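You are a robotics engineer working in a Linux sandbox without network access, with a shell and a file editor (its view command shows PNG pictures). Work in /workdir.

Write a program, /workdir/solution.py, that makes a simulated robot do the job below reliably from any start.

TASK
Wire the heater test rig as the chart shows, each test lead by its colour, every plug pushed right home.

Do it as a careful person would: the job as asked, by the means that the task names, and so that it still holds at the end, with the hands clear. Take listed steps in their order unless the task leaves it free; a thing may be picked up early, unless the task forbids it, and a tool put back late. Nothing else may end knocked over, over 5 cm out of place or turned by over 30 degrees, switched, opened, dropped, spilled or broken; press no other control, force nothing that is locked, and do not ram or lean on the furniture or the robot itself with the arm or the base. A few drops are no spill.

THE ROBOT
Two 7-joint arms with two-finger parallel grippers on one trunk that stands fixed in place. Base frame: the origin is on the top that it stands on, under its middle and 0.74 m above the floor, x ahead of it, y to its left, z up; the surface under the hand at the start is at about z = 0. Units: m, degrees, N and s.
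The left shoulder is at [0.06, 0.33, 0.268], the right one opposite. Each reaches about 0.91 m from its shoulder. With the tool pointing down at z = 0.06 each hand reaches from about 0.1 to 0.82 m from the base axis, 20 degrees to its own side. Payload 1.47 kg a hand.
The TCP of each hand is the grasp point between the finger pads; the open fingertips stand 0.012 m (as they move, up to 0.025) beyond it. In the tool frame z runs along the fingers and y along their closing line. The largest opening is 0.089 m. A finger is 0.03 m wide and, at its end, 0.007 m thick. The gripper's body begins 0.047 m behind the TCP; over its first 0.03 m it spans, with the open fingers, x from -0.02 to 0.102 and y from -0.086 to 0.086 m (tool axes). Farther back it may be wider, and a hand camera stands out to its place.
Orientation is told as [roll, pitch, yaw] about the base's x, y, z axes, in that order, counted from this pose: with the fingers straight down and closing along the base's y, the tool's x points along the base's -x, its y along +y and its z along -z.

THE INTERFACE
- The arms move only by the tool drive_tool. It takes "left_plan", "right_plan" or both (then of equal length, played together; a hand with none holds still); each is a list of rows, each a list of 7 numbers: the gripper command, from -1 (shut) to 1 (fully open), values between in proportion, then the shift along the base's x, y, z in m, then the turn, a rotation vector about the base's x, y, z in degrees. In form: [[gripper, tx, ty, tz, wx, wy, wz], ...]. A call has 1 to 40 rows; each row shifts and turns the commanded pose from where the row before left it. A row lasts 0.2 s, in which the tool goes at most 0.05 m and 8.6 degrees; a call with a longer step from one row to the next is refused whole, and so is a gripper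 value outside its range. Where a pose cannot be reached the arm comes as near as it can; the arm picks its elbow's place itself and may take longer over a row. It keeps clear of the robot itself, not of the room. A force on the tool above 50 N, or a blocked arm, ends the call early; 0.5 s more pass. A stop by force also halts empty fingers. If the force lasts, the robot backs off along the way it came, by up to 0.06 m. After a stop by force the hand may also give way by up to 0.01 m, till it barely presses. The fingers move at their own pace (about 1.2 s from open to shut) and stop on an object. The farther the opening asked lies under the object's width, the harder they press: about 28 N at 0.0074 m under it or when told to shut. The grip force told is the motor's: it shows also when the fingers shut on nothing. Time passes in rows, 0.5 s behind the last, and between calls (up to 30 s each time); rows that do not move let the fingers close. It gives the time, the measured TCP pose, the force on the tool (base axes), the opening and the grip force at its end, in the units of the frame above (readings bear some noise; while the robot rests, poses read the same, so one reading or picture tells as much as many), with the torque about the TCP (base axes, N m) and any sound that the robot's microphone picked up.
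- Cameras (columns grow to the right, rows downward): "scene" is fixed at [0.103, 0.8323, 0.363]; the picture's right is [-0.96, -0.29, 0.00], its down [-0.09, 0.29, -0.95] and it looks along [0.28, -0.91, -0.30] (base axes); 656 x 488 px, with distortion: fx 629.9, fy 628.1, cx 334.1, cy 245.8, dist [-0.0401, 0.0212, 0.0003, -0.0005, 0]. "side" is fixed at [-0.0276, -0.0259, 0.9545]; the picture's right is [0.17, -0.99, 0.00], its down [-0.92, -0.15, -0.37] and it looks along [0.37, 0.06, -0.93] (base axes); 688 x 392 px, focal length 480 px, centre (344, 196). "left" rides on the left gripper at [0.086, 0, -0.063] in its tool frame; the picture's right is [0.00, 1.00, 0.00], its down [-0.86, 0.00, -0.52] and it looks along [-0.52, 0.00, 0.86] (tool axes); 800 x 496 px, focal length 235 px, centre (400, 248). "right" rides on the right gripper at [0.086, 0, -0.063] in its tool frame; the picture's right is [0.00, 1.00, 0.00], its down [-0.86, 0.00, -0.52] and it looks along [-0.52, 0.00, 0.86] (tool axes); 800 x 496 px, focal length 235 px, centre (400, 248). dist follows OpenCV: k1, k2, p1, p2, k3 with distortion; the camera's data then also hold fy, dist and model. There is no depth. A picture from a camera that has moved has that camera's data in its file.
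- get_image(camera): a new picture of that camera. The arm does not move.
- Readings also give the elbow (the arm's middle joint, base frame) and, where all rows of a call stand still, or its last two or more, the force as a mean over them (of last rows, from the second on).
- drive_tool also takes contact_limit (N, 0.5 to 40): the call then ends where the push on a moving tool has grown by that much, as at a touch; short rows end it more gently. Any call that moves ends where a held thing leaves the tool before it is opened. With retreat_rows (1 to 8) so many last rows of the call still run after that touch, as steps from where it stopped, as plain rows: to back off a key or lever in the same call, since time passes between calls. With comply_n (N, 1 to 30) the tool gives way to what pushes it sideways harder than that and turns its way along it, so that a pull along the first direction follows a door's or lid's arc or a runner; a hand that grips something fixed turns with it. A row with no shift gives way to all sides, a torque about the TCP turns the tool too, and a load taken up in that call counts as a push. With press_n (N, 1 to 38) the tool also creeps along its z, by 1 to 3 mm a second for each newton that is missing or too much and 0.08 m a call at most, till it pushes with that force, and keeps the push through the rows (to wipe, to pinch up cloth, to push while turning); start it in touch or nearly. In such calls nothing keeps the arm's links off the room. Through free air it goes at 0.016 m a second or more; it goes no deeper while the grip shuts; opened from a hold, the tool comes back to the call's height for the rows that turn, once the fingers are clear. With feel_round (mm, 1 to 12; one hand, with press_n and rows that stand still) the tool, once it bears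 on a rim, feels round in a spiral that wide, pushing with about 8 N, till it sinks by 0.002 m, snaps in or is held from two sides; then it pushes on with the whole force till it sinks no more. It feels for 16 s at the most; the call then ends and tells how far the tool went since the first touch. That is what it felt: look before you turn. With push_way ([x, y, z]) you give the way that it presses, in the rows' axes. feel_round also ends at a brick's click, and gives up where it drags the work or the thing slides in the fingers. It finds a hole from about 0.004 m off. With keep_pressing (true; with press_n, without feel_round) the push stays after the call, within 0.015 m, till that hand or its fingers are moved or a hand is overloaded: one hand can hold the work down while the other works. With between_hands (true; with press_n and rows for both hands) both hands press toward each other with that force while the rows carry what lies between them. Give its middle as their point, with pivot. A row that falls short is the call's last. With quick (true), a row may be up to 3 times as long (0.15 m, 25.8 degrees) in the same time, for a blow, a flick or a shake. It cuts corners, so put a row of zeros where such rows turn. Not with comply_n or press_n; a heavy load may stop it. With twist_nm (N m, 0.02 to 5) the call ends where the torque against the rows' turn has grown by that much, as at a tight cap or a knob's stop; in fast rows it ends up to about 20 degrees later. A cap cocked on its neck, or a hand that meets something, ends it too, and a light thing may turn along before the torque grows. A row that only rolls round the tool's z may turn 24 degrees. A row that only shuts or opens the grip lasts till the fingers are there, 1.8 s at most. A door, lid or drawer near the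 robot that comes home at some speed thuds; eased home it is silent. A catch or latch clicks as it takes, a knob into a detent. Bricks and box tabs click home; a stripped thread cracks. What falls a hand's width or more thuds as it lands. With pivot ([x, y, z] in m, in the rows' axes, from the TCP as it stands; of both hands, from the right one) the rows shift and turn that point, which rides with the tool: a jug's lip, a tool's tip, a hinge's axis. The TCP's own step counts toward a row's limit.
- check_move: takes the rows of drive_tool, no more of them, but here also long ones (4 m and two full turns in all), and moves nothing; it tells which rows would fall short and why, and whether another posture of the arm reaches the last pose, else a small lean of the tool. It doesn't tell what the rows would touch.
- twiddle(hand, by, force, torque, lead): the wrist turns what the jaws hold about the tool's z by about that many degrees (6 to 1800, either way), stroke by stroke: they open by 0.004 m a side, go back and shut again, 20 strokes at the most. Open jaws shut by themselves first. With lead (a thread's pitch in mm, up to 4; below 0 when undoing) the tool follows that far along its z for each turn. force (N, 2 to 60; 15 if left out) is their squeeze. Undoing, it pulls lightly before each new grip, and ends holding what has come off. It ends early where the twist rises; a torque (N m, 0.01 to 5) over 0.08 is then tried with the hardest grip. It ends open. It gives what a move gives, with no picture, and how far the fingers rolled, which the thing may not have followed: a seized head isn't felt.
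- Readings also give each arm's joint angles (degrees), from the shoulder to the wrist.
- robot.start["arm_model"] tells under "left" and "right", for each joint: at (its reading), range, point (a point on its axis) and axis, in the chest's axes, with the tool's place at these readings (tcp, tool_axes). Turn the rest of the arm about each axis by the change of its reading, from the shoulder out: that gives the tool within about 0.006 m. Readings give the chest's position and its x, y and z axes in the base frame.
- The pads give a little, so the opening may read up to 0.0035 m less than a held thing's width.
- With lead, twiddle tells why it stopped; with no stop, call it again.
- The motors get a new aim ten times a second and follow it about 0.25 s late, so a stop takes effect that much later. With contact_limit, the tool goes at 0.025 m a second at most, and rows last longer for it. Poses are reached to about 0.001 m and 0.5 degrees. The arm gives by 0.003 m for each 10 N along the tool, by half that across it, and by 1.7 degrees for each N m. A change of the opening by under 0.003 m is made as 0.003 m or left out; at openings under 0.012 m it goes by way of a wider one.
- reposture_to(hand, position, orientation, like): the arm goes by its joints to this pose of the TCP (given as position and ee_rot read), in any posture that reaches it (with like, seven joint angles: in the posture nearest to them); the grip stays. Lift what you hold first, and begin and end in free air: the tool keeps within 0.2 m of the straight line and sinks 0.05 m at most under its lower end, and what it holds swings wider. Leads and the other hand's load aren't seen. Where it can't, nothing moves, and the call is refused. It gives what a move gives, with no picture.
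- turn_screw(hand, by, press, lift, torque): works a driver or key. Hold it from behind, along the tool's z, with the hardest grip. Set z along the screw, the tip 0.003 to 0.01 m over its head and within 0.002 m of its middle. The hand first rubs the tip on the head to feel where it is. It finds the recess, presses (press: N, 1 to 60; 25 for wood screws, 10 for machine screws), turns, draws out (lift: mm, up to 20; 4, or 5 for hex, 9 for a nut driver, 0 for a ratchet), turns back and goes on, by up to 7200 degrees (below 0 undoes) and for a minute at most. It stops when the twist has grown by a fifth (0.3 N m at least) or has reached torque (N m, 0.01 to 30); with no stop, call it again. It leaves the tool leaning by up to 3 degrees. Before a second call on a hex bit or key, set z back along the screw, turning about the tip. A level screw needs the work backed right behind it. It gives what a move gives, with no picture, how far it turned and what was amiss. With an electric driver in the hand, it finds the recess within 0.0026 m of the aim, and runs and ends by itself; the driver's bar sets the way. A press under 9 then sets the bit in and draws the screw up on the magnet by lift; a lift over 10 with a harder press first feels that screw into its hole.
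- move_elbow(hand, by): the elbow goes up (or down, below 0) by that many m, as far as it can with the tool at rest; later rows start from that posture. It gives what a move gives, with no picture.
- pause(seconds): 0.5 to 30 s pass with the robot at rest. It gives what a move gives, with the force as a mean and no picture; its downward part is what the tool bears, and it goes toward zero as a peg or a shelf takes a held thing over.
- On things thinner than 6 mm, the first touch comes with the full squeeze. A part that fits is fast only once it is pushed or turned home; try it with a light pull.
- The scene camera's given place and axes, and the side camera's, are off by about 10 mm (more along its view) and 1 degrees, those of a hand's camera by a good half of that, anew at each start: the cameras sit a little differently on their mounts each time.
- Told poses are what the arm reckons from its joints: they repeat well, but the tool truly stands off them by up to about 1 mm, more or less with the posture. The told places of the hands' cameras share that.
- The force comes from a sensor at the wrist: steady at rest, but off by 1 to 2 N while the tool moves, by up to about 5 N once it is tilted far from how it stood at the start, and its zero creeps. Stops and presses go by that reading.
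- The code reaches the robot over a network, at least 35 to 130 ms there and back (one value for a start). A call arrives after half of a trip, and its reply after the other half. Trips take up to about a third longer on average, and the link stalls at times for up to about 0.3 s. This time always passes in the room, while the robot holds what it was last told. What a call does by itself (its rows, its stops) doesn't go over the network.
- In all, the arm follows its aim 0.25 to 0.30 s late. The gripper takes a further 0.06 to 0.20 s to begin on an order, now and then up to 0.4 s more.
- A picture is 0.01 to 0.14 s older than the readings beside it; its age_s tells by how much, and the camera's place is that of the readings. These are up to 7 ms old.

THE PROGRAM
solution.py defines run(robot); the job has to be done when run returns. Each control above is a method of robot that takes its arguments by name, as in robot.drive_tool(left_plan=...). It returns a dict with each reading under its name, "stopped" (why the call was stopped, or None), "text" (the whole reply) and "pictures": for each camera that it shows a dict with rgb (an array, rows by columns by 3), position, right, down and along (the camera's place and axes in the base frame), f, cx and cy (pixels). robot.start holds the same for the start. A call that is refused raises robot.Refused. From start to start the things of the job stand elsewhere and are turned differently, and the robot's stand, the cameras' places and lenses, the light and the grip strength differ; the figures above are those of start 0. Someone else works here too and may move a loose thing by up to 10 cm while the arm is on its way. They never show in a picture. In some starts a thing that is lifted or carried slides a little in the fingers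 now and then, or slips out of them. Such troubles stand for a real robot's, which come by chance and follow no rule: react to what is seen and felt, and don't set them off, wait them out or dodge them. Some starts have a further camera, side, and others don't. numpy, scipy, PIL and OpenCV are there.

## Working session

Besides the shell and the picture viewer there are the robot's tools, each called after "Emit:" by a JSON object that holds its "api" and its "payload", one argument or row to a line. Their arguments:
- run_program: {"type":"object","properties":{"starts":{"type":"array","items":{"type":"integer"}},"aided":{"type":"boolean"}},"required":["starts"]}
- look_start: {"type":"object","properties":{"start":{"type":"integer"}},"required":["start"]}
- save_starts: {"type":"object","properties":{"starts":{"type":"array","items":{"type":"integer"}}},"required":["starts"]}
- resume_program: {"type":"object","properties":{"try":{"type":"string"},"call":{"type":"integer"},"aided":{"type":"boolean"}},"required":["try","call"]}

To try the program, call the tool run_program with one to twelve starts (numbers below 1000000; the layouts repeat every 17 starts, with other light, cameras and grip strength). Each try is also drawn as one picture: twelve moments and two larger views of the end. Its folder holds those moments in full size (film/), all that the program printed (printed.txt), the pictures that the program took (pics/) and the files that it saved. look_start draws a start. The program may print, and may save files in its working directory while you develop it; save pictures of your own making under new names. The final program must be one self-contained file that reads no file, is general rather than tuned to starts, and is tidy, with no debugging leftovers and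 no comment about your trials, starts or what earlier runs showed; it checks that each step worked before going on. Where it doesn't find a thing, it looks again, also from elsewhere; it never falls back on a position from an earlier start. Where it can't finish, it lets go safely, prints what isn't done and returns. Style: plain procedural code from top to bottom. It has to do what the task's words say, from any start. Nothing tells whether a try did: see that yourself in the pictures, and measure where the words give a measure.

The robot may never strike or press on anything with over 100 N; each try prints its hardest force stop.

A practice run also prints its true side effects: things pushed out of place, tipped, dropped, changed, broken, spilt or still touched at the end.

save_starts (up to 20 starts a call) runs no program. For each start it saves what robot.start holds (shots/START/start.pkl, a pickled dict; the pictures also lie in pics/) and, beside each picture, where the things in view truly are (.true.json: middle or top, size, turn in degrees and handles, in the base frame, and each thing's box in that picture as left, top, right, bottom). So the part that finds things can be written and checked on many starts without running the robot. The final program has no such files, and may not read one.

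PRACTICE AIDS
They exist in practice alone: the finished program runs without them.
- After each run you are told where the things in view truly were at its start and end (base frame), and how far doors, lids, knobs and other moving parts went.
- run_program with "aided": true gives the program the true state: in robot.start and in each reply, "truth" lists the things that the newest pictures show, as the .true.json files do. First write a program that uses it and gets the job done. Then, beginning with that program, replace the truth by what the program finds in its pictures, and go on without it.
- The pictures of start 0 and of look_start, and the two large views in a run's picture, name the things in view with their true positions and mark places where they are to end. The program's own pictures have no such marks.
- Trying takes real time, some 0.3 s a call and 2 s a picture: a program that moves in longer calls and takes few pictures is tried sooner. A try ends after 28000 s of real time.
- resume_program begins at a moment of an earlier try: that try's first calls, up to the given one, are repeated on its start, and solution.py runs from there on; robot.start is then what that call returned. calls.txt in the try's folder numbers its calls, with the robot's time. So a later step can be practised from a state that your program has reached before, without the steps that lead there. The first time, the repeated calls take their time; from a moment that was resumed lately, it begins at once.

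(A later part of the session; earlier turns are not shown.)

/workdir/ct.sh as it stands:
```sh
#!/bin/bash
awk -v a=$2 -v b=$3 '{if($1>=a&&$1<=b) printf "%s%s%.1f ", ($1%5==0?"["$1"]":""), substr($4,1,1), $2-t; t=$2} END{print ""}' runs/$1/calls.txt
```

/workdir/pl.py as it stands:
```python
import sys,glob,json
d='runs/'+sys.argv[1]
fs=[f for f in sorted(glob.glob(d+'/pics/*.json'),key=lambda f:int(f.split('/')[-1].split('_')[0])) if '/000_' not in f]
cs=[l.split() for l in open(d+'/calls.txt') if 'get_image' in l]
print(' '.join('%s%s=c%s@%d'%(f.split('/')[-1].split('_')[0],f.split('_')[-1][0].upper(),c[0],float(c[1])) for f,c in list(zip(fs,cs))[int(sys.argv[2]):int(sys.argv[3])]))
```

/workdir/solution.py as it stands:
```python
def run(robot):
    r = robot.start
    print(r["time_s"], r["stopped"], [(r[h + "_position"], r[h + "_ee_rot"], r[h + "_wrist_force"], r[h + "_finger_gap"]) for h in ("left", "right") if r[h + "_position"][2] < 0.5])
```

Emit:
{"api": "resume_program", "payload": {
  "try": "025_start5132",
  "call": 144
}}

```text
start 5132: the program ran to its end; ended at 285 s after 0 calls; force stops 0; side effects: rig white lead a is still touched; picture: runs/033_start5132/film.png
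truly, at the start (base frame, m): white test lead middle [0.472, -0.319, 0.003]; white banana plug middle [0.383, -0.153, 0.006], turned 51.0 degrees; white banana plug middle [0.561, -0.486, 0.006], turned 150.0 degrees; brown test lead middle [0.359, -0.225, 0.003]; brown banana plug middle [0.271, -0.057, 0.006], turned 178.0 degrees; brown banana plug middle [0.448, -0.392, 0.006], turned 48.0 degrees; blue test lead middle [0.425, -0.399, 0.003]; blue banana plug middle [0.325, -0.239, 0.006], turned 71.0 degrees; blue banana plug middle [0.528, -0.557, 0.006], turned 159.0 degrees; yellow test lead middle [0.316, -0.254, 0.003]; yellow banana plug middle [0.223, -0.09, 0.006], turned -178.0 degrees; yellow banana plug middle [0.412, -0.418, 0.006], turned 64.0 degrees; red test lead middle [0.379, -0.467, 0.003]; red banana plug middle [0.276, -0.309, 0.006], turned 56.0 degrees; red banana plug middle [0.482, -0.626, 0.006], turned -179.0 degrees; wiring chart middle [0.657, -0.148, 0.133], turned -59.0 degrees
truly, at the end (base frame, m): white test lead middle [0.396, -0.305, 0.016]; white banana plug middle [0.411, -0.166, 0.032], turned 70.0 degrees; white banana plug middle [0.526, -0.356, 0.032], turned 126.0 degrees; brown test lead middle [0.359, -0.225, 0.003]; brown banana plug middle [0.271, -0.057, 0.006], turned 178.0 degrees; brown banana plug middle [0.448, -0.392, 0.006], turned 41.0 degrees; blue test lead middle [0.425, -0.399, 0.003]; blue banana plug middle [0.325, -0.239, 0.006], turned 78.0 degrees; blue banana plug middle [0.528, -0.557, 0.006], turned 159.0 degrees; yellow test lead middle [0.316, -0.254, 0.003]; yellow banana plug middle [0.223, -0.09, 0.006], turned -178.0 degrees; yellow banana plug middle [0.412, -0.418, 0.006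], turned 66.0 degrees; red test lead middle [0.385, -0.463, 0.003]; red banana plug middle [0.296, -0.297, 0.006], turned 51.0 degrees; red banana plug middle [0.482, -0.626, 0.006], turned 176.0 degrees; wiring chart middle [0.657, -0.148, 0.133], turned -59.0 degrees
284.5 None [([0.4043, -0.1699, 0.0508], [0.4, -0.3, 30.6], [-3.8, -10.4, 6.2], 0.0116)]
```

```bash
cd /workdir && ls runs/025_start5132 runs/025_start5115; sed -n 136,150p runs/025_start5132/calls.txt; ./ct.sh 025_start5132 60 225
```

```text
runs/025_start5115:
calls.txt
film
film.png
pics
printed.txt
solution.py

runs/025_start5132:
calls.txt
film
film.png
pics
printed.txt
solution.py
136 260.9 s drive_tool
137 261.9 s drive_tool
138 262.9 s drive_tool
139 263.9 s drive_tool
140 264.9 s drive_tool
141 267.5 s drive_tool
142 270.1 s drive_tool
143 272.9 s drive_tool
144 274.5 s drive_tool
145 275.7 s drive_tool
146 276.9 s drive_tool
147 278.1 s drive_tool
148 280.2 s reposture_to
149 283.1 s reposture_to
150 284.1 s drive_tool
[60]r10.7 d1.2 p1.0 g0.1 d1.7 [65]d1.8 d3.0 d1.2 d3.1 d7.3 [70]r1.3 d7.2 d3.5 d3.7 d3.6 [75]r0.8 d3.6 r1.4 d3.5 r1.0 [80]d3.6 r1.2 r0.9 d2.2 r0.9 [85]d3.3 r0.9 d3.6 r0.9 d3.9 [90]r0.9 d4.3 r0.8 d4.8 r1.4 [95]r0.8 d0.8 r0.8 d2.2 d2.2 [100]d2.4 d1.0 d1.0 d1.0 d1.1 [105]d1.0 d2.6 d2.6 d2.6 d2.6 [110]d1.2 d1.5 d1.2 d1.2 r2.9 [115]d1.6 p1.0 g0.1 r9.2 d1.2 [120]r2.2 r3.9 d1.2 p1.0 g0.1 [125]d1.6 d1.5 d3.0 d1.4 d3.2 [130]d3.4 d3.4 d2.4 d2.5 d6.9 [135]d1.0 d1.0 d1.0 d1.0 d1.0 [140]d1.0 d2.6 d2.6 d2.8 d1.6 [145]d1.2 d1.2 d1.2 r2.1 r2.9 [150]d1.0 r6.7 d1.0 p1.1 g0.0 [155]r4.2 d1.2 p1.1 g0.2 d1.7 [160]d1.4 d3.0 d1.2 d3.2 d7.4 [165]d7.2 d3.5 d3.4 r1.4 d3.4 [170]d3.5 r1.2 d3.4 d3.5 r1.2 [175]d2.2 d3.2 d3.4 d3.8 d4.4 [180]d4.8 d0.8 d2.1 d2.0 d2.4 [185]d2.5 d5.6 d1.0 d1.0 d1.0 [190]d2.7 d1.0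 d1.0 d1.6 d1.2 [195]d1.2 r6.7 d1.0 p1.1 g0.0 [200]r5.1 d1.2 p1.1 g0.1 d1.7 [205]d1.4 d3.3 d1.2 d3.2 d2.2 [210]d3.2 d1.0 d1.4 d1.2 r4.1 [215]d1.0 p1.0 g0.1 r3.1 d1.2 [220]p1.1 g0.0 d1.8 d1.4 d3.0 [225]d1.2 
```

Emit:
{"api": "resume_program", "payload": {
  "try": "025_start5132",
  "call": 196
}}

```text
start 5132: the program ran to its end; ended at 412 s after 0 calls; force stops 0; side effects: none; picture: runs/034_start5132/film.png
truly, at the start (base frame, m): white test lead middle [0.472, -0.319, 0.003]; white banana plug middle [0.383, -0.153, 0.006], turned 51.0 degrees; white banana plug middle [0.561, -0.486, 0.006], turned 150.0 degrees; brown test lead middle [0.359, -0.225, 0.003]; brown banana plug middle [0.271, -0.057, 0.006], turned 178.0 degrees; brown banana plug middle [0.448, -0.392, 0.006], turned 48.0 degrees; blue test lead middle [0.425, -0.399, 0.003]; blue banana plug middle [0.325, -0.239, 0.006], turned 71.0 degrees; blue banana plug middle [0.528, -0.557, 0.006], turned 159.0 degrees; yellow test lead middle [0.316, -0.254, 0.003]; yellow banana plug middle [0.223, -0.09, 0.006], turned -178.0 degrees; yellow banana plug middle [0.412, -0.418, 0.006], turned 64.0 degrees; red test lead middle [0.379, -0.467, 0.003]; red banana plug middle [0.276, -0.309, 0.006], turned 56.0 degrees; red banana plug middle [0.482, -0.626, 0.006], turned -179.0 degrees; wiring chart middle [0.657, -0.148, 0.133], turned -59.0 degrees
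truly, at the end (base frame, m): white test lead middle [0.395, -0.305, 0.016]; white banana plug middle [0.411, -0.166, 0.032], turned -60.0 degrees; white banana plug middle [0.526, -0.356, 0.032], turned 127.0 degrees; brown test lead middle [0.284, -0.256, 0.008]; brown banana plug middle [0.383, -0.127, 0.031], turned 43.0 degrees; brown banana plug middle [0.338, -0.401, 0.006], turned -127.0 degrees; blue test lead middle [0.425, -0.399, 0.003]; blue banana plug middle [0.325, -0.239, 0.006], turned 79.0 degrees; blue banana plug middle [0.528, -0.557, 0.006], turned 159.0 degrees; yellow test lead middle [0.316, -0.254, 0.003]; yellow banana plug middle [0.223, -0.09, 0.006], turned -174.0 degrees; yellow banana plug middle [0.412, -0.418, 0.006], turned 61.0 degrees; red test lead middle [0.385, -0.463, 0.003]; red banana plug middle [0.296, -0.297, 0.006], turned 51.0 degrees; red banana plug middle [0.482, -0.626, 0.006], turned 176.0 degrees; wiring chart middle [0.657, -0.148, 0.133], turned -59.0 degrees
412.4 None [([0.375, -0.3175, 0.2396], [0.3, 8.9, 31.1], [-0.2, 0.4, -0.1], 0.0192)]
```

Emit:
{"api": "resume_program", "payload": {
  "try": "025_start5132",
  "call": 210
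}}

```text
start 5132: the program ran to its end; ended at 438 s after 0 calls; force stops 0; side effects: rig brown lead b is still touched; picture: runs/035_start5132/film.png
truly, at the start (base frame, m): white test lead middle [0.472, -0.319, 0.003]; white banana plug middle [0.383, -0.153, 0.006], turned 51.0 degrees; white banana plug middle [0.561, -0.486, 0.006], turned 150.0 degrees; brown test lead middle [0.359, -0.225, 0.003]; brown banana plug middle [0.271, -0.057, 0.006], turned 178.0 degrees; brown banana plug middle [0.448, -0.392, 0.006], turned 48.0 degrees; blue test lead middle [0.425, -0.399, 0.003]; blue banana plug middle [0.325, -0.239, 0.006], turned 71.0 degrees; blue banana plug middle [0.528, -0.557, 0.006], turned 159.0 degrees; yellow test lead middle [0.316, -0.254, 0.003]; yellow banana plug middle [0.223, -0.09, 0.006], turned -178.0 degrees; yellow banana plug middle [0.412, -0.418, 0.006], turned 64.0 degrees; red test lead middle [0.379, -0.467, 0.003]; red banana plug middle [0.276, -0.309, 0.006], turned 56.0 degrees; red banana plug middle [0.482, -0.626, 0.006], turned -179.0 degrees; wiring chart middle [0.657, -0.148, 0.133], turned -59.0 degrees
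truly, at the end (base frame, m): white test lead middle [0.395, -0.305, 0.016]; white banana plug middle [0.411, -0.166, 0.032], turned -60.0 degrees; white banana plug middle [0.526, -0.356, 0.032], turned 127.0 degrees; brown test lead middle [0.301, -0.284, 0.012]; brown banana plug middle [0.383, -0.128, 0.031], turned 40.0 degrees; brown banana plug middle [0.332, -0.424, 0.006], turned -48.0 degrees; blue test lead middle [0.425, -0.399, 0.003]; blue banana plug middle [0.325, -0.239, 0.006], turned 79.0 degrees; blue banana plug middle [0.528, -0.557, 0.006], turned 159.0 degrees; yellow test lead middle [0.316, -0.254, 0.003]; yellow banana plug middle [0.223, -0.09, 0.006], turned 173.0 degrees; yellow banana plug middle [0.412, -0.418, 0.006], turned 63.0 degrees; red test lead middle [0.385, -0.464, 0.003]; red banana plug middle [0.296, -0.297, 0.006], turned 28.0 degrees; new diaphragm middle [0.159, -0.028, 0.01], turned -59.0 degrees; wiring chart middle [0.657, -0.148, 0.133], turned -59.0 degrees
438.1 None [([0.3131, -0.4246, 0.0289], [-0.2, -0.2, -178.5], [-0.2, 0.4, -0.7], 0.0116)]
```

```bash
cd /workdir && python3 pl.py 025_start5132 196 225
```

```text
(no output)
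```

```bash
cd /workdir && cat > probe_reply.py <<'E'
def run(robot):
    r = robot.start
    print(r["time_s"], r["stopped"])
    for h in ("left", "right"):
        print(h, r[h + "_position"], r[h + "_ee_rot"], r[h + "_wrist_force"], r[h + "_finger_gap"], r[h + "_joint angles"], r[h + "_elbow"])
E
cp probe_reply.py solution.py; cat pl.py pm.py; ls runs/025_start5132/pics | wc -l;  ls runs/025_start5132/pics | head -20
```

```text
import sys,glob,json
d='runs/'+sys.argv[1]
fs=[f for f in sorted(glob.glob(d+'/pics/*.json'),key=lambda f:int(f.split('/')[-1].split('_')[0])) if '/000_' not in f]
cs=[l.split() for l in open(d+'/calls.txt') if 'get_image' in l]
print(' '.join('%s%s=c%s@%d'%(f.split('/')[-1].split('_')[0],f.split('_')[-1][0].upper(),c[0],float(c[1])) for f,c in list(zip(fs,cs))[int(sys.argv[2]):int(sys.argv[3])]))
import sys,glob
from PIL import Image, ImageDraw
d='runs/'+sys.argv[1]+'/pics/'; ns=sys.argv[2].split(','); w=int(sys.argv[3]) if len(sys.argv)>3 else 480; h=w*496//800; c=1440//w
W=Image.new('RGB',(w*c,h*-(-len(ns)//c)))
for i,n in enumerate(ns):
    im=Image.open(glob.glob(d+'%03d_*.png'%int(n))[0]).convert('RGB').resize((w,h),Image.LANCZOS); ImageDraw.Draw(im).text((5,5),n,fill=(0,255,0)); W.paste(im,(w*(i%c),h*(i//c)))
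W.save('v/a.png')
98
000_left.json
000_left.png
000_right.json
000_right.png
000_scene.json
000_scene.png
000_side.json
000_side.png
007_left.json
007_left.png
013_left.json
013_left.png
018_left.json
018_left.png
023_left.json
023_left.png
027_left.json
027_left.png
031_left.json
031_left.png
```

Emit:
{"api": "resume_program", "payload": {
  "try": "025_start5132",
  "call": 214
}}

```text
start 5132: the program ran to its end; ended at 446 s after 0 calls; force stops 0; side effects: none; picture: runs/036_start5132/film.png
truly, at the start (base frame, m): white test lead middle [0.472, -0.319, 0.003]; white banana plug middle [0.383, -0.153, 0.006], turned 51.0 degrees; white banana plug middle [0.561, -0.486, 0.006], turned 150.0 degrees; brown test lead middle [0.359, -0.225, 0.003]; brown banana plug middle [0.271, -0.057, 0.006], turned 178.0 degrees; brown banana plug middle [0.448, -0.392, 0.006], turned 48.0 degrees; blue test lead middle [0.425, -0.399, 0.003]; blue banana plug middle [0.325, -0.239, 0.006], turned 71.0 degrees; blue banana plug middle [0.528, -0.557, 0.006], turned 159.0 degrees; yellow test lead middle [0.316, -0.254, 0.003]; yellow banana plug middle [0.223, -0.09, 0.006], turned -178.0 degrees; yellow banana plug middle [0.412, -0.418, 0.006], turned 64.0 degrees; red test lead middle [0.379, -0.467, 0.003]; red banana plug middle [0.276, -0.309, 0.006], turned 56.0 degrees; red banana plug middle [0.482, -0.626, 0.006], turned -179.0 degrees; wiring chart middle [0.657, -0.148, 0.133], turned -59.0 degrees
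truly, at the end (base frame, m): white test lead middle [0.395, -0.305, 0.016]; white banana plug middle [0.411, -0.166, 0.032], turned -60.0 degrees; white banana plug middle [0.526, -0.356, 0.032], turned 127.0 degrees; brown test lead middle [0.293, -0.274, 0.008]; brown banana plug middle [0.383, -0.128, 0.031], turned 40.0 degrees; brown banana plug middle [0.33, -0.431, 0.006], turned -116.0 degrees; blue test lead middle [0.425, -0.399, 0.003]; blue banana plug middle [0.325, -0.239, 0.006], turned 79.0 degrees; blue banana plug middle [0.528, -0.557, 0.006], turned 159.0 degrees; yellow test lead middle [0.316, -0.254, 0.003]; yellow banana plug middle [0.223, -0.09, 0.006], turned -171.0 degrees; yellow banana plug middle [0.412, -0.418, 0.006], turned 70.0 degrees; red test lead middle [0.385, -0.463, 0.003]; red banana plug middle [0.296, -0.297, 0.006], turned 50.0 degrees; red banana plug middle [0.482, -0.626, 0.006], turned -172.0 degrees; wiring chart middle [0.657, -0.148, 0.133], turned -59.0 degrees
445.8 None
left [0.3196, 0.3307, 0.6098] [0.1, 0.0, 45.0] [0.5, -0.2, -0.4] 0.0704 [-64.6, -18.7, 36.3, 58.3, 15.6, 135.8, -153.4] [0.065, 0.268, 0.559]
right [0.3754, -0.3177, 0.2402] [-0.1, 8.9, 31.0] [-0.5, 0.3, -0.1] 0.0184 [-20.7, -26.2, 22.3, 137.0, 5.0, 75.1, 146.3] [-0.013, -0.2811, 0.5518]
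```

Emit:
{"api": "resume_program", "payload": {
  "try": "025_start5132",
  "call": 218
}}

```text
start 5132: the program ran to its end; ended at 452 s after 0 calls; force stops 0; side effects: none; picture: runs/037_start5132/film.png
truly, at the start (base frame, m): white test lead middle [0.472, -0.319, 0.003]; white banana plug middle [0.383, -0.153, 0.006], turned 51.0 degrees; white banana plug middle [0.561, -0.486, 0.006], turned 150.0 degrees; brown test lead middle [0.359, -0.225, 0.003]; brown banana plug middle [0.271, -0.057, 0.006], turned 178.0 degrees; brown banana plug middle [0.448, -0.392, 0.006], turned 48.0 degrees; blue test lead middle [0.425, -0.399, 0.003]; blue banana plug middle [0.325, -0.239, 0.006], turned 71.0 degrees; blue banana plug middle [0.528, -0.557, 0.006], turned 159.0 degrees; yellow test lead middle [0.316, -0.254, 0.003]; yellow banana plug middle [0.223, -0.09, 0.006], turned -178.0 degrees; yellow banana plug middle [0.412, -0.418, 0.006], turned 64.0 degrees; red test lead middle [0.379, -0.467, 0.003]; red banana plug middle [0.276, -0.309, 0.006], turned 56.0 degrees; red banana plug middle [0.482, -0.626, 0.006], turned -179.0 degrees; wiring chart middle [0.657, -0.148, 0.133], turned -59.0 degrees
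truly, at the end (base frame, m): white test lead middle [0.395, -0.305, 0.016]; white banana plug middle [0.411, -0.166, 0.032], turned -60.0 degrees; white banana plug middle [0.526, -0.356, 0.032], turned 127.0 degrees; brown test lead middle [0.293, -0.274, 0.008]; brown banana plug middle [0.383, -0.128, 0.031], turned 40.0 degrees; brown banana plug middle [0.33, -0.431, 0.006], turned -116.0 degrees; blue test lead middle [0.425, -0.399, 0.003]; blue banana plug middle [0.325, -0.239, 0.006], turned 79.0 degrees; blue banana plug middle [0.528, -0.557, 0.006], turned 159.0 degrees; yellow test lead middle [0.316, -0.254, 0.003]; yellow banana plug middle [0.223, -0.09, 0.006], turned -171.0 degrees; yellow banana plug middle [0.412, -0.418, 0.006], turned 70.0 degrees; red test lead middle [0.385, -0.463, 0.003]; red banana plug middle [0.296, -0.297, 0.006], turned 50.0 degrees; red banana plug middle [0.482, -0.626, 0.006], turned -172.0 degrees; wiring chart middle [0.657, -0.148, 0.133], turned -59.0 degrees
451.6 None
left [0.3196, 0.3305, 0.6098] [0.1, 0.0, 45.0] [0.3, -0.2, -0.4] 0.0704 [-64.6, -18.7, 36.3, 58.3, 15.6, 135.8, -153.4] [0.065, 0.268, 0.559]
right [0.3373, -0.4308, 0.1699] [0.0, 0.3, -25.4] [-0.4, 0.0, -0.6] 0.07 [-49.0, -34.9, 28.0, 154.8, 18.3, 58.5, 170.0] [-0.007, -0.2161, 0.5348]
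```

Emit:
{"api": "resume_program", "payload": {
  "try": "025_start5132",
  "call": 219
}}

```text
start 5132: the program ran to its end; ended at 453 s after 0 calls; force stops 0; side effects: none; picture: runs/038_start5132/film.png
truly, at the start (base frame, m): white test lead middle [0.472, -0.319, 0.003]; white banana plug middle [0.383, -0.153, 0.006], turned 51.0 degrees; white banana plug middle [0.561, -0.486, 0.006], turned 150.0 degrees; brown test lead middle [0.359, -0.225, 0.003]; brown banana plug middle [0.271, -0.057, 0.006], turned 178.0 degrees; brown banana plug middle [0.448, -0.392, 0.006], turned 48.0 degrees; blue test lead middle [0.425, -0.399, 0.003]; blue banana plug middle [0.325, -0.239, 0.006], turned 71.0 degrees; blue banana plug middle [0.528, -0.557, 0.006], turned 159.0 degrees; yellow test lead middle [0.316, -0.254, 0.003]; yellow banana plug middle [0.223, -0.09, 0.006], turned -178.0 degrees; yellow banana plug middle [0.412, -0.418, 0.006], turned 64.0 degrees; red test lead middle [0.379, -0.467, 0.003]; red banana plug middle [0.276, -0.309, 0.006], turned 56.0 degrees; red banana plug middle [0.482, -0.626, 0.006], turned -179.0 degrees; wiring chart middle [0.657, -0.148, 0.133], turned -59.0 degrees
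truly, at the end (base frame, m): white test lead middle [0.395, -0.305, 0.016]; white banana plug middle [0.411, -0.166, 0.032], turned -60.0 degrees; white banana plug middle [0.526, -0.356, 0.032], turned 127.0 degrees; brown test lead middle [0.293, -0.274, 0.008]; brown banana plug middle [0.383, -0.128, 0.031], turned 40.0 degrees; brown banana plug middle [0.33, -0.431, 0.006], turned -116.0 degrees; blue test lead middle [0.425, -0.399, 0.003]; blue banana plug middle [0.325, -0.239, 0.006], turned 79.0 degrees; blue banana plug middle [0.528, -0.557, 0.006], turned 159.0 degrees; yellow test lead middle [0.316, -0.254, 0.003]; yellow banana plug middle [0.223, -0.09, 0.006], turned -171.0 degrees; yellow banana plug middle [0.412, -0.418, 0.006], turned 70.0 degrees; red test lead middle [0.385, -0.463, 0.003]; red banana plug middle [0.296, -0.297, 0.006], turned 50.0 degrees; red banana plug middle [0.482, -0.626, 0.006], turned -172.0 degrees; wiring chart middle [0.657, -0.148, 0.133], turned -59.0 degrees
452.8 None
left [0.3196, 0.3306, 0.6098] [0.1, 0.0, 45.0] [0.4, -0.2, -0.4] 0.0704 [-64.6, -18.7, 36.3, 58.3, 15.6, 135.8, -153.4] [0.065, 0.268, 0.559]
right [0.3249, -0.4254, 0.1192] [-0.4, 0.0, -25.5] [-0.2, 0.1, -0.7] 0.07 [-47.9, -32.0, 30.6, 162.1, 20.7, 48.2, 170.2] [0.001, -0.2251, 0.5398]
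```

```bash
cd /workdir && for r in 027_start5115 028_start5115 029_start5115 030_start5132 031_start5132 032_start5132; do echo $r; cat runs/$r/printed.txt | cut -c1-200; tail -1 runs/$r/calls.txt; done; python3 pl.py 025_start5132 0 60
```

```text
027_start5115
965.6 None [([0.3202, 0.3302, 0.61], [0.1, -0.1, 45.0], [0.0, -0.1, 0.2], 0.0699), ([0.3761, -0.3173, 0.24], [-0.1, 8.9, 31.4], [0.9, 0.1, -0.1], 0.0699)]
459 965.6 s get_image
028_start5115
409.8 None [([0.3206, 0.3292, 0.6098], [0.1, -0.2, 45.0], [0.2, -0.1, 0.0], 0.0697), ([0.3768, -0.318, 0.24], [0.0, 8.9, 31.2], [1.0, -0.1, -0.6], 0.0705)]
195 409.8 s get_image
029_start5115
510.6 None [([0.3206, 0.3292, 0.6098], [0.1, -0.2, 45.0], [0.2, -0.2, 0.0], 0.0697), ([0.3433, -0.4297, 0.1193], [-0.2, 0.2, 26.1], [0.9, 0.1, -0.6], 0.0699)]
247 510.6 s get_image
030_start5132
520.8 None [([0.3194, 0.3305, 0.6098], [0.1, 0.0, 45.0], [0.2, 0.0, -0.3], 0.0704), ([0.3131, -0.3927, 0.1193], [0.1, -0.1, 2.3], [-0.1, 0.2, -0.3], 0.07)]
255 520.8 s get_image
031_start5132
474.8 None [([0.3256, -0.4277, 0.0899], [0.1, 0.0, -25.0], [-0.3, 0.3, -0.2], 0.0188)]
227 474.8 s drive_tool
032_start5132
462.4 None [([0.325, -0.4254, 0.1198], [-0.1, -0.2, -25.5], [-0.1, 0.3, -0.4], 0.07)]
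221 462.4 s get_image
007L=c6@11 013L=c10@15 018L=c14@20 023L=c18@23 027L=c22@27 031L=c25@30 041L=c30@35 049R=c36@48 054R=c40@52 060R=c45@62 066R=c50@72 071R=c54@75 077R=c59@81 082R=c63@94 151R=c117@210 159L=c124@229 194R=c154@292 198R=c158@299 245R=c199@406 249R=c203@414 264R=c217@440 268R=c221@445 281R=c233@463 285R=c237@471 300R=c251@498 304R=c255@504 336R=c284@568 340R=c288@579 383R=c328@676 387R=c332@682 405R=c349@718 412L=c356@734 446R=c388@798 450R=c392@807 491R=c431@895 495R=c435@901 513R=c452@932 517R=c456@938 549R=c487@1003 553R=c491@1013 595R=c531@1108 599R=c535@1113 629R=c564@1179 634R=c569@1189 639R=c574@1195
```

```bash
cd /workdir && grep -n -B14 "^press" runs/026_start5132/log.txt | cut -d' ' -f4-21,35- | cut -c1-130 | head -64
```

```text
181.2 r 2 [0.4949, -0.3751, 0.09] [0.1, 0.1, 31.4] F [0.0, 0.2, -0.3] gap 0.0116 el [0.16, -0.2,
183.4 r 8 [0.5004, -0.3718, 0.0544] [0.1, 0.1, 31.4] F [0.3, -0.1, -0.2] gap 0.0116 el [0.18, -0.2,
185.8 r 9 [0.5128, -0.3644, 0.0537] [0.2, 0.4, 31.3] F [-2.5, -0.9, -1.2] gap 0.0116 el [0.19, -0.19,
186.8 r 2 [0.5144, -0.3634, 0.0535] [0.1, 0.0, 31.3] F [-6.4, -2.1, 1.6] gap 0.0116 el [0.19, -0.19,
187.8 r 2 [0.5144, -0.3633, 0.0535] [0.1, 0.1, 31.2] F [-4.4, -2.1, -0.8] gap 0.0116 el [0.19, -0.19,
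188.8 r 2 [0.515, -0.3628, 0.0539] [0.1, 0.3, 31.1] F [-7.5, -4.0, 0.7] gap 0.0116 el [0.19, -0.19,
189.8 r 2 [0.5172, -0.3614, 0.0538] [0.1, -0.1, 31.1] F [-7.5, -4.5, -1.3] gap 0.0116 el [0.19, -0.19,
190.8 r 2 [0.5186, -0.3607, 0.0536] [0.1, 0.0, 31.1] F [-9.7, -5.2, 1.8] gap 0.0116 el [0.19, -0.19,
191.8 r 2 [0.5186, -0.3607, 0.0536] [0.1, 0.0, 31.0] F [-8.5, -5.4, -0.5] gap 0.0116 el [0.19, -0.19,
192.9 r 2 [0.5187, -0.3606, 0.0537] [0.2, 0.3, 31.0] F [-13.6, -7.6, 1.8] gap 0.0116 el [0.19, -0.19,
195.5 r 10 [0.5188, -0.3606, 0.0537] [0.2, 0.3, 31.0] F [-13.7, -7.7, 1.7] gap 0.0116 el [0.19, -0.19,
198.1 r 10 [0.5187, -0.3607, 0.0537] [0.2, 0.2, 31.0] F [-17.3, -10.1, 1.4] gap 0.0116 el [0.19, -0.19,
200.7 r 10 [0.5188, -0.3607, 0.0537] [0.3, 0.3, 30.9] F [-21.8, -12.7, 1.3] gap 0.0116 el [0.19, -0.19,
201.9 r 3 [0.5187, -0.3608, 0.0536] [0.1, -0.1, 31.4] F [-2.7, -0.7, -1.4] gap 0.0116 el [0.19, -0.19,

--
250.2 l 9 [0.3858, -0.182, 0.0532] [0.1, -0.1, 31.3] F [0.0, -0.4, -0.1] gap 0.0116 el [0.2, 0.16,
252.4 l 8 [0.3955, -0.1751, 0.0514] [0.2, 0.2, 30.6] F [-4.4, -1.4, -0.3] gap 0.0116 el [0.21, 0.16,
259.0 l 4 [0.3994, -0.1727, 0.0522] [1.2, 1.6, 29.8] F [-0.7, -0.3, 0.0] gap 0.0116 el [0.22, 0.16, 'push_way': [0.856251933336691
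260.1 l 2 [0.3993, -0.173, 0.0515] [1.5, 0.3, 29.6] F [-4.5, -2.3, -1.3] gap 0.0116 el [0.21, 0.16,
261.1 l 2 [0.3991, -0.1727, 0.0515] [1.4, 0.2, 29.3] F [-6.4, -4.7, -1.6] gap 0.0116 el [0.21, 0.16,
262.1 l 2 [0.3991, -0.1727, 0.0515] [1.4, 0.3, 29.2] F [-8.8, -5.3, 0.0] gap 0.0116 el [0.21, 0.16,
263.1 l 2 [0.3996, -0.1725, 0.0514] [1.5, 0.0, 29.2] F [-12.0, -5.7, 0.4] gap 0.0116 el [0.21, 0.16,
264.1 l 2 [0.4, -0.1723, 0.0515] [1.5, 0.3, 29.2] F [-13.7, -7.4, -0.7] gap 0.0116 el [0.21, 0.16,
266.7 l 10 [0.4032, -0.1705, 0.051] [1.1, -0.1, 29.4] F [-12.3, -10.2, -2.2] gap 0.0116 el [0.21, 0.16,
269.4 l 10 [0.4032, -0.1705, 0.051] [1.2, -0.2, 29.5] F [-12.9, -7.8, 0.5] gap 0.0116 el [0.21, 0.16,
272.0 l 10 [0.4033, -0.1705, 0.0511] [1.4, 0.0, 29.4] F [-16.8, -7.9, 1.0] gap 0.0116 el [0.21, 0.16,
274.6 l 10 [0.4034, -0.1704, 0.0512] [1.3, 0.3, 29.2] F [-18.7, -10.4, 0.5] gap 0.0116 el [0.22, 0.16,
277.2 l 10 [0.4034, -0.1703, 0.0513] [1.3, 0.5, 29.0] F [-21.1, -12.7, 0.3] gap 0.0116 el [0.22, 0.16,
278.8 l 5 [0.4033, -0.1704, 0.0511] [0.4, 0.1, 29.8] F [-1.2, -2.7, -2.5] gap 0.0116 el [0.21, 0.17,

--
370.1 r 5 [0.3337, -0.2644, 0.1756] [-0.2, -0.1, -14.6] F [0.0, 0.0, -0.3] gap 0.0116 el [-0.07, -0.32,
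374.8 r 6 [0.3407, -0.2158, 0.0866] [0.0, 0.1, -10.2] F [0.0, 0.3, -0.3] gap 0.0116 el [0.01, -0.32,

375.7 r 1 [0.3406, -0.216, 0.091] [0.0, 0.0, -10.3] F [-0.1, 0.1, -0.5] gap 0.0116 el [0.01, -0.32,
377.9 r 3 [0.3475, -0.1796, 0.0893] [0.0, 0.0, 10.9] F [-0.2, -0.2, -0.2] gap 0.0116 el [0.03, -0.32,
379.9 r 3 [0.3543, -0.1442, 0.0894] [0.2, 0.0, 31.1] F [-0.4, 0.1, -0.6] gap 0.0116 el [0.07, -0.34,
382.4 r 9 [0.3603, -0.1399, 0.0525] [-0.2, -0.2, 31.5] F [-0.2, 0.3, 0.1] gap 0.0116 el [0.11, -0.32,
384.4 r 8 [0.3658, -0.137, 0.0509] [-0.2, 0.2, 30.9] F [-0.3, 0.0, -0.5] gap 0.0116 el [0.11, -0.31, in row 7 (right hand): the fo
389.7 r 4 [0.3781, -0.13, 0.0503] [-0.2, 6.4, 31.1] F [-4.2, -0.9, -1.0] gap 0.0116 el [0.17, -0.35, 'push_way': [0.85578832049780
390.7 r 2 [0.3766, -0.1308, 0.0489] [-0.1, 1.5, 31.2] F [-10.3, -5.5, 0.6] gap 0.0116 el [0.15, -0.35,
391.7 r 2 [0.3764, -0.131, 0.0488] [-0.2, 0.3, 31.3] F [-14.2, -9.5, 2.4] gap 0.0116 el [0.15, -0.35,
394.3 r 10 [0.3764, -0.131, 0.0488] [-0.2, 0.1, 31.3] F [-16.7, -9.4, 4.3] gap 0.0116 el [0.16, -0.36,
396.9 r 10 [0.3764, -0.131, 0.0488] [-0.3, 0.0, 31.3] F [-20.1, -12.5, 2.3] gap 0.0116 el [0.16, -0.36,
398.1 r 3 [0.3765, -0.131, 0.0491] [0.2, 0.3, 31.2] F [-0.6, 1.9, -6.2] gap 0.0116 el [0.16, -0.36,

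--
405.2 r 2 [0.3536, -0.1451, 0.0515] [-0.1, 0.3, 31.3] F [-6.3, -3.1, 2.1] gap 0.0072 el [0.14, -0.38,
406.2 r 2 [0.3535, -0.1451, 0.0514] [-0.1, 0.0, 31.0] F [-9.2, -4.8, 2.2] gap 0.0072 el [0.14, -0.38,
407.2 r 2 [0.3534, -0.1449, 0.0515] [-0.2, 0.2, 30.8] F [-9.1, -5.6, 0.1] gap 0.0072 el [0.14, -0.38,
408.2 r 2 [0.3536, -0.1448, 0.0515] [-0.1, 0.6, 30.9] F [-15.8, -8.5, 4.7] gap 0.0072 el [0.14, -0.38,
410.8 r 10 [0.3537, -0.145, 0.0513] [-0.2, -0.2, 31.0] F [-12.0, -7.4, -0.5] gap 0.0076 el [0.14, -0.38,
413.4 r 10 [0.3572, -0.1429, 0.0522] [-0.1, 0.0, 31.1] F [-10.8, -5.9, -1.8] gap 0.0076 el [0.14, -0.38,
414.4 r 2 [0.3575, -0.1426, 0.0518] [-0.1, 0.4, 31.1] F [-19.7, -11.0, 6.2] gap 0.0076 el [0.14, -0.38,
417.0 r 10 [0.3576, -0.1423, 0.0528] [-0.1, -0.1, 31.3] F [-15.1, -7.0, -2.1] gap 0.0076 el [0.14, -0.38,
419.6 r 10 [0.3579, -0.142, 0.0515] [-0.2, 0.3, 31.2] F [-22.4, -13.4, 5.0] gap 0.0076 el [0.14, -0.38,
422.2 r 10 [0.3582, -0.142, 0.0523] [-0.2, 0.3, 31.2] F [-20.4, -11.9, 0.4] gap 0.0076 el [0.14, -0.38,
424.8 r 10 [0.3582, -0.1421, 0.052] [0.0, 0.1, 31.3] F [-25.5, -15.3, 4.6] gap 0.0076 el [0.14, -0.38,
427.4 r 10 [0.3582, -0.1421, 0.0523] [0.0, 0.2, 31.3] F [-21.3, -11.8, -4.4] gap 0.0076 el [0.14, -0.38,
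430.1 r 10 [0.3582, -0.142, 0.0515] [-0.2, 0.6, 31.3] F [-30.3, -19.8, 7.5] gap 0.0076 el [0.14, -0.38,
431.7 r 5 [0.3579, -0.1423, 0.0522] [-0.2, -0.2, 31.1] F [-0.4, -0.1, -0.3] gap 0.0076 el [0.14, -0.38,

--
```

```bash
cd /workdir && ./ct.sh 025_start5132 225 600; echo; ./ct.sh 025_start5115 60 800
```

```text
[225]d1.2 d3.2 d1.4 d0.8 d1.2 [230]r1.4 d1.5 p1.1 g0.0 r5.3 [235]d1.2 p1.1 g0.1 d1.7 d1.4 [240]d3.2 d1.2 d3.3 d2.5 d3.6 [245]d1.0 d1.5 d1.2 r4.4 d1.0 [250]p1.1 g0.0 r2.9 d1.4 p1.0 [255]g0.1 d1.7 d1.4 d3.0 d1.4 [260]d3.2 d2.8 d2.9 d2.7 d2.5 [265]d2.3 d11.7 d1.0 d1.0 d1.0 [270]d1.0 d2.6 d2.6 d2.6 d2.6 [275]d2.6 d2.6 d1.4 d1.4 d1.3 [280]d1.2 r1.2 d1.6 p1.1 g0.0 [285]r8.6 d1.2 p1.0 g0.1 d1.9 [290]d1.6 d3.0 d1.2 d3.2 d7.2 [295]r1.4 d7.1 d3.7 r1.8 r1.6 [300]r1.5 d3.8 d2.3 d3.3 d3.6 [305]d3.9 d4.2 d5.0 d0.8 d2.5 [310]d2.5 d2.4 d2.2 d1.0 d1.0 [315]d1.0 d1.0 d1.0 d1.0 d2.6 [320]d2.6 d1.3 d1.0 d1.2 d1.2 [325]r7.1 d1.8 p1.0 g0.1 r3.6 [330]d1.2 p1.0 g0.1 d1.7 d1.5 [335]d3.6 d1.4 d4.0 d2.9 d3.2 [340]d3.2 d2.8 d3.3 d1.2 d1.4 [345]d1.2 r2.0 d1.0 p1.0 g0.1 [350]r7.6 d1.0 r3.0 r2.0 d1.3 [355]p1.1 g0.0 d1.8 d1.4 d3.0 [360]d1.4 d3.2 d2.7 d2.6 d2.6 [365]d2.4 d2.4 d2.6 d1.0 d1.0 [370]d1.0 d1.1 d1.0 d1.0 d2.6 [375]d2.6 d2.6 d2.6 d1.6 d1.5 [380]d1.3 d1.3 r2.2 r2.9 d1.8 [385]r6.7 d1.0 p1.0 g0.1 r7.3 [390]d1.2 p1.0 g0.1 d1.7 d1.4 [395]d3.0 d1.2 d3.2 r1.2 d7.2 [400]d7.2 d2.9 r1.4 d2.9 d3.0 [405]d2.2 d3.1 d3.5 r1.4 d4.0 [410]d4.2 d4.9 d0.8 d2.0 d2.4 [415]d2.2 d1.0 d1.0 d1.0 d1.0 [420]d1.0 d1.0 d2.6 d2.7 d1.0 [425]d1.6 d1.2 d1.2 r1.3 d1.6 [430]p1.0 g0.0 r3.8 d1.2 p1.0 [435]g0.1 d1.7 d1.4 d3.0 d1.2 [440]d3.7 r1.5 r1.3 r1.3 d2.2 [445]d3.4 d1.5 d1.4 d1.2 r4.2 [450]d1.6 p1.0 g0.1 r3.3 d1.2 [455]p1.0 g0.1 d1.7 d1.6 d3.0 [460]d1.4 d3.3 r0.9 d3.2 r0.9 [465]d3.2 r0.9 d3.2 d2.4 d2.6 [470]d8.4 d1.0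 d1.0 d1.0 d2.6 [475]d1.0 d2.6 d2.6 d2.6 d2.7 [480]d1.4 d1.5 d1.2 d1.2 r3.0 [485]d1.6 p1.0 g0.1 r7.5 d1.2 [490]p1.0 g0.1 d1.7 d1.6 d3.0 [495]d1.2 d3.2 d7.2 r1.6 d7.2 [500]d2.8 d2.8 d2.3 r2.3 r1.4 [505]d3.1 r1.7 r1.7 d3.6 r1.4 [510]d3.8 d4.3 d5.0 d0.8 d2.1 [515]d2.4 d2.0 d6.5 d1.0 d1.0 [520]d1.1 d2.6 d1.0 d2.8 d1.2 [525]d1.3 d1.2 d1.2 r1.5 d1.5 [530]p1.1 g0.0 r2.6 d1.2 p1.1 [535]g0.0 d1.7 d1.4 d3.0 d1.2 [540]d3.2 d3.2 d3.1 d2.4 d2.5 [545]d9.3 d1.0 d1.0 d1.0 d1.0 [550]d2.6 d1.0 d2.6 d2.6 d2.7 [555]d2.6 d2.6 d1.4 d1.6 d1.2 [560]d1.2 r6.8 d1.0 p1.1 g0.0 [565]d1.3 r7.1 d1.0 p1.0 g0.1 [570]d1.2 r2.6 d1.0 p1.1 g0.1 [575]d1.2 r6.3 d1.0 

[60]r10.9 d1.2 p1.0 g0.1 d1.7 [65]d1.9 d3.0 d1.2 d3.1 d7.2 [70]r1.3 d7.2 d3.6 r1.6 r1.7 [75]r1.2 d3.5 r1.4 d3.5 d3.6 [80]r1.4 d3.6 d3.5 r1.3 d2.2 [85]d3.4 d3.6 d3.9 d4.2 d4.9 [90]r1.4 d0.8 r1.3 d2.1 d2.2 [95]d2.3 d2.6 d1.0 d1.0 d1.3 [100]d1.0 d2.7 d1.1 d2.6 d2.6 [105]d2.6 d1.2 d1.2 d1.2 d1.3 [110]r1.3 d1.6 p1.2 g0.1 r9.3 [115]d1.1 r2.1 r3.8 d1.4 p1.1 [120]g0.1 d1.7 d1.4 d3.3 d1.2 [125]d3.2 d3.3 d3.3 d2.5 d2.4 [130]d2.7 d1.0 d1.0 d1.0 d1.0 [135]d1.0 d1.0 d1.0 d2.6 d2.7 [140]d2.6 d1.6 d1.2 d1.2 d1.2 [145]r2.1 r2.1 d1.5 r6.7 d1.0 [150]p1.1 g0.0 r4.3 d1.2 p1.1 [155]g0.1 d1.7 d1.4 d3.4 d1.4 [160]d3.2 d7.2 d7.2 d3.5 d3.4 [165]r1.3 d3.5 d3.5 r1.3 d3.4 [170]d3.5 d2.2 d3.2 d3.5 d3.8 [175]d4.4 d4.7 d0.9 d2.1 d2.0 [180]d2.4 d2.0 d6.0 d1.0 d1.0 [185]d1.1 d2.6 d1.0 d1.2 d1.7 [190]d1.2 d1.2 r6.6 d1.1 p1.0 [195]g0.1 r5.1 d1.2 p1.1 g0.1 [200]d1.7 d1.4 d3.4 d1.4 d3.3 [205]d1.8 d3.2 d1.0 d1.4 d1.2 [210]r4.0 d1.1 p1.0 g0.1 r5.1 [215]d1.3 p1.0 g0.1 d1.7 d1.4 [220]d3.4 d1.2 d3.4 d2.8 d3.2 [225]d1.2 d1.5 d1.2 r4.8 d1.5 [230]p1.1 g0.0 r3.8 d1.0 p1.1 [235]g0.1 r8.3 d1.0 p1.1 g0.1 [240]r8.8 d1.0 p1.1 g0.1 r3.3 [245]d1.2 p1.1 g0.1 d1.7 d1.4 [250]d3.3 d1.2 d3.2 d3.1 d3.1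 [255]d3.2 d2.4 d2.6 d2.9 d1.0 [260]d1.0 d1.0 d1.0 d2.6 d1.0 [265]d2.6 d2.6 d2.6 d1.3 d1.2 [270]d1.2 d1.2 r1.2 d1.5 p1.3 [275]g0.1 r8.6 d1.3 p1.0 g0.1 [280]d1.7 d1.4 d3.0 d1.4 d3.2 [285]d7.2 r1.3 d7.2 d3.7 r1.8 [290]r1.6 r1.5 d3.7 d2.2 d3.4 [295]d3.6 d3.9 d4.2 d5.0 d0.9 [300]d2.5 d2.5 d2.2 d2.2 d10.2 [305]d1.0 d1.0 d1.0 d1.1 d1.0 [310]d1.0 d2.6 d2.6 d2.6 d2.6 [315]d1.6 d1.5 d1.2 d1.2 r7.1 [320]d1.1 p1.0 g0.1 r3.8 d1.2 [325]p1.1 g0.1 d1.8 d1.4 d3.0 [330]d1.4 d3.4 d2.7 d2.6 d2.7 [335]d3.3 d1.2 d1.4 d1.2 r3.0 [340]d1.5 p1.2 g0.1 r7.5 d1.0 [345]r2.2 r2.3 d1.3 p1.1 g0.1 [350]d1.7 d1.4 d2.9 d1.2 d2.9 [355]d3.3 d1.4 d1.2 d0.8 d1.2 [360]r2.2 r2.9 d2.3 r6.7 d1.0 [365]p1.1 g0.1 r7.6 d1.0 r2.2 [370]r2.2 d1.2 p1.1 g0.1 d1.9 [375]d1.5 d3.1 d5.6 d3.4 d0.9 [380]d0.9 d3.1 d1.6 d1.4 d1.2 [385]r2.2 r2.2 d1.5 r6.7 d1.0 [390]p1.1 g0.0 r3.1 d1.0 p1.1 [395]g0.1 r7.6 d1.0 p1.1 g0.1 [400]r4.2 d1.2 r2.1 r2.4 d1.2 [405]p1.1 g0.0 d1.8 d1.7 d3.2 [410]d1.4 d3.1 d2.1 d0.9 d1.5 [415]d3.2 d1.2 d1.4 d1.2 r2.2 [420]r2.3 d1.1 r6.7 d1.0 p1.1 [425]g0.1 r7.5 d1.0 r2.2 r2.4 [430]d1.2 p1.1 g0.1 d1.4 r2.1 [435]d1.3 p1.1 g0.1 d1.5 r2.2 [440]d1.2 p1.1 g0.1 d1.7 d1.4 [445]d3.0 d2.1 d3.1 d2.8 d2.8 [450]d1.2 d0.8 d1.2 r2.1 r2.3 [455]d1.0 r6.7 d1.0 p1.1 g0.1 [460]r2.2 d1.2 p1.1 g0.1 d1.7 [465]d1.4 d3.4 d1.4 d3.2 d3.3 [470]d3.4 d3.1 d0.8 d3.2 d3.1 [475]d3.1 d3.2 d1.2 d1.4 d1.4 [480]r1.3 d1.5 p1.1 g0.1 r3.1 [485]d1.0 p1.1 g0.0 r3.0 d1.3 [490]p1.1 g0.0 d1.8 d2.0 d3.4 [495]d1.4 d3.2 d2.9 d3.2 d1.2 [500]d1.5 d1.2 r1.2 d1.5 p1.1 [505]g0.1 r2.3 d1.2 p1.1 g0.1 [510]d1.8 d1.4 d3.2 d1.5 d3.1 [515]d3.0 d2.4 d2.3 d3.2 d1.0 [520]d1.0 d1.0 d1.0 d1.1 d2.6 [525]d2.6 d2.6 d1.2 d1.6 d1.4 [530]d1.2 d1.0 d1.1 d1.0 d1.0 [535]d2.6 d2.6 d2.6 d2.6 d2.6 [540]d2.6 d2.7 d2.5 d1.3 d1.2 [545]d1.0 d1.2 d1.2 d1.0 d1.0 [550]d1.0 d1.1 d1.0 d1.0 d1.0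 [555]d2.6 d1.0 d2.6 d2.6 d2.6 [560]d1.4 d1.4 d1.8 d1.4 d1.1 [565]d1.0 d1.0 d2.6 d2.6 d2.6 [570]d2.6 d2.6 d2.6 d2.6 d2.6 [575]d2.6 d2.7 d2.6 d1.8 d1.2 [580]d1.6 d1.4 d2.8 d2.3 d2.4 [585]d2.5 d3.2 d1.7 d1.4 d1.2 [590]r2.4 d1.5 p1.1 g0.1 r3.0 [595]d1.2 p1.1 g0.1 d1.7 d1.4 [600]d3.3 d1.4 d3.3 d2.5 d2.4 [605]d2.4 d2.6 d10.1 d1.1 d1.0 [610]d1.0 d2.6 d2.6 d2.6 d2.6 [615]d1.2 d1.0 d1.4 d1.4 d1.0 [620]d1.0 d1.1 d2.6 d2.6 d2.6 [625]d2.6 d2.6 d2.6 d2.6 d2.6 [630]d2.6 d1.7 d1.2 d1.2 d1.2 [635]r1.2 d1.5 p1.1 g0.1 r7.2 [640]d1.2 p1.1 g0.1 d1.7 d1.4 [645]d3.3 d1.2 d3.1 r1.3 d7.2 [650]d7.2 d2.7 r1.3 d2.7 d2.8 [655]d2.2 d3.1 r1.4 d3.5 d3.9 [660]d4.3 d4.9 d0.8 d2.0 d2.2 [665]d2.2 d9.1 d1.0 d1.0 d2.6 [670]d1.0 d1.0 d2.6 d2.6 d2.6 [675]d1.5 d1.0 d1.2 d1.2 r1.4 [680]d1.5 p1.1 g0.1 r3.9 d1.2 [685]p1.1 g0.1 d1.7 d1.4 d3.4 [690]d1.2 d3.8 r1.4 r1.4 r1.4 [695]r1.2 d2.1 d3.2 d1.2 d1.4 [700]d1.2 r4.2 d1.5 p1.1 g0.1 [705]r3.3 d1.4 p1.1 g0.1 d1.7 [710]d1.6 d3.0 d1.4 d3.2 r0.9 [715]d3.1 r0.9 d3.1 r1.0 d3.1 [720]d2.4 d1.8 d2.7 d1.0 d1.0 [725]d1.0 d1.0 d1.0 d1.0 d2.6 [730]d1.2 d1.6 d1.2 d1.2 r3.0 [735]d1.0 p1.1 g0.1 r7.4 d1.2 [740]p1.1 g0.1 d1.7 d1.5 d3.0 [745]d1.4 d3.1 d7.2 r1.6 d7.2 [750]d2.8 d2.8 r1.6 d2.2 r1.7 [755]r1.5 d3.1 r1.7 r1.7 d3.5 [760]r1.4 d3.9 d4.3 d5.0 d0.8 [765]d2.2 d2.4 d2.0 d5.7 d1.0 [770]d1.0 d1.0 d1.0 d2.6 d2.6 [775]d1.2 d1.2 d1.2 d1.4 r1.4 [780]d1.6 p1.0 g0.1 r2.6 d1.2 [785]p1.1 g0.1 d1.7 d1.4 d3.4 [790]d1.6 d3.1 d3.2 d3.2 d2.2 [795]d2.4 d1.0 d1.1 d1.0 d1.0 [800]d1.0 
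```

```bash
cd /workdir && python3 pl.py 025_start5115 26 48
```

```text
293R=c247@506 323R=c275@559 328R=c279@570 374R=c322@682 378R=c326@689 395R=c342@721 402L=c349@736 420R=c366@770 428L=c373@786 447R=c391@825 451R=c395@830 455R=c399@840 462L=c406@852 482R=c425@890 489L=c432@905 494L=c437@911 499L=c442@917 517R=c459@952 521R=c463@956 542R=c483@998 546R=c487@1004 550R=c491@1009
```

```bash
cd /workdir && python3 pm.py 025_start5115 395,402,420,428,447,462 720
```

```text
(no output)
```

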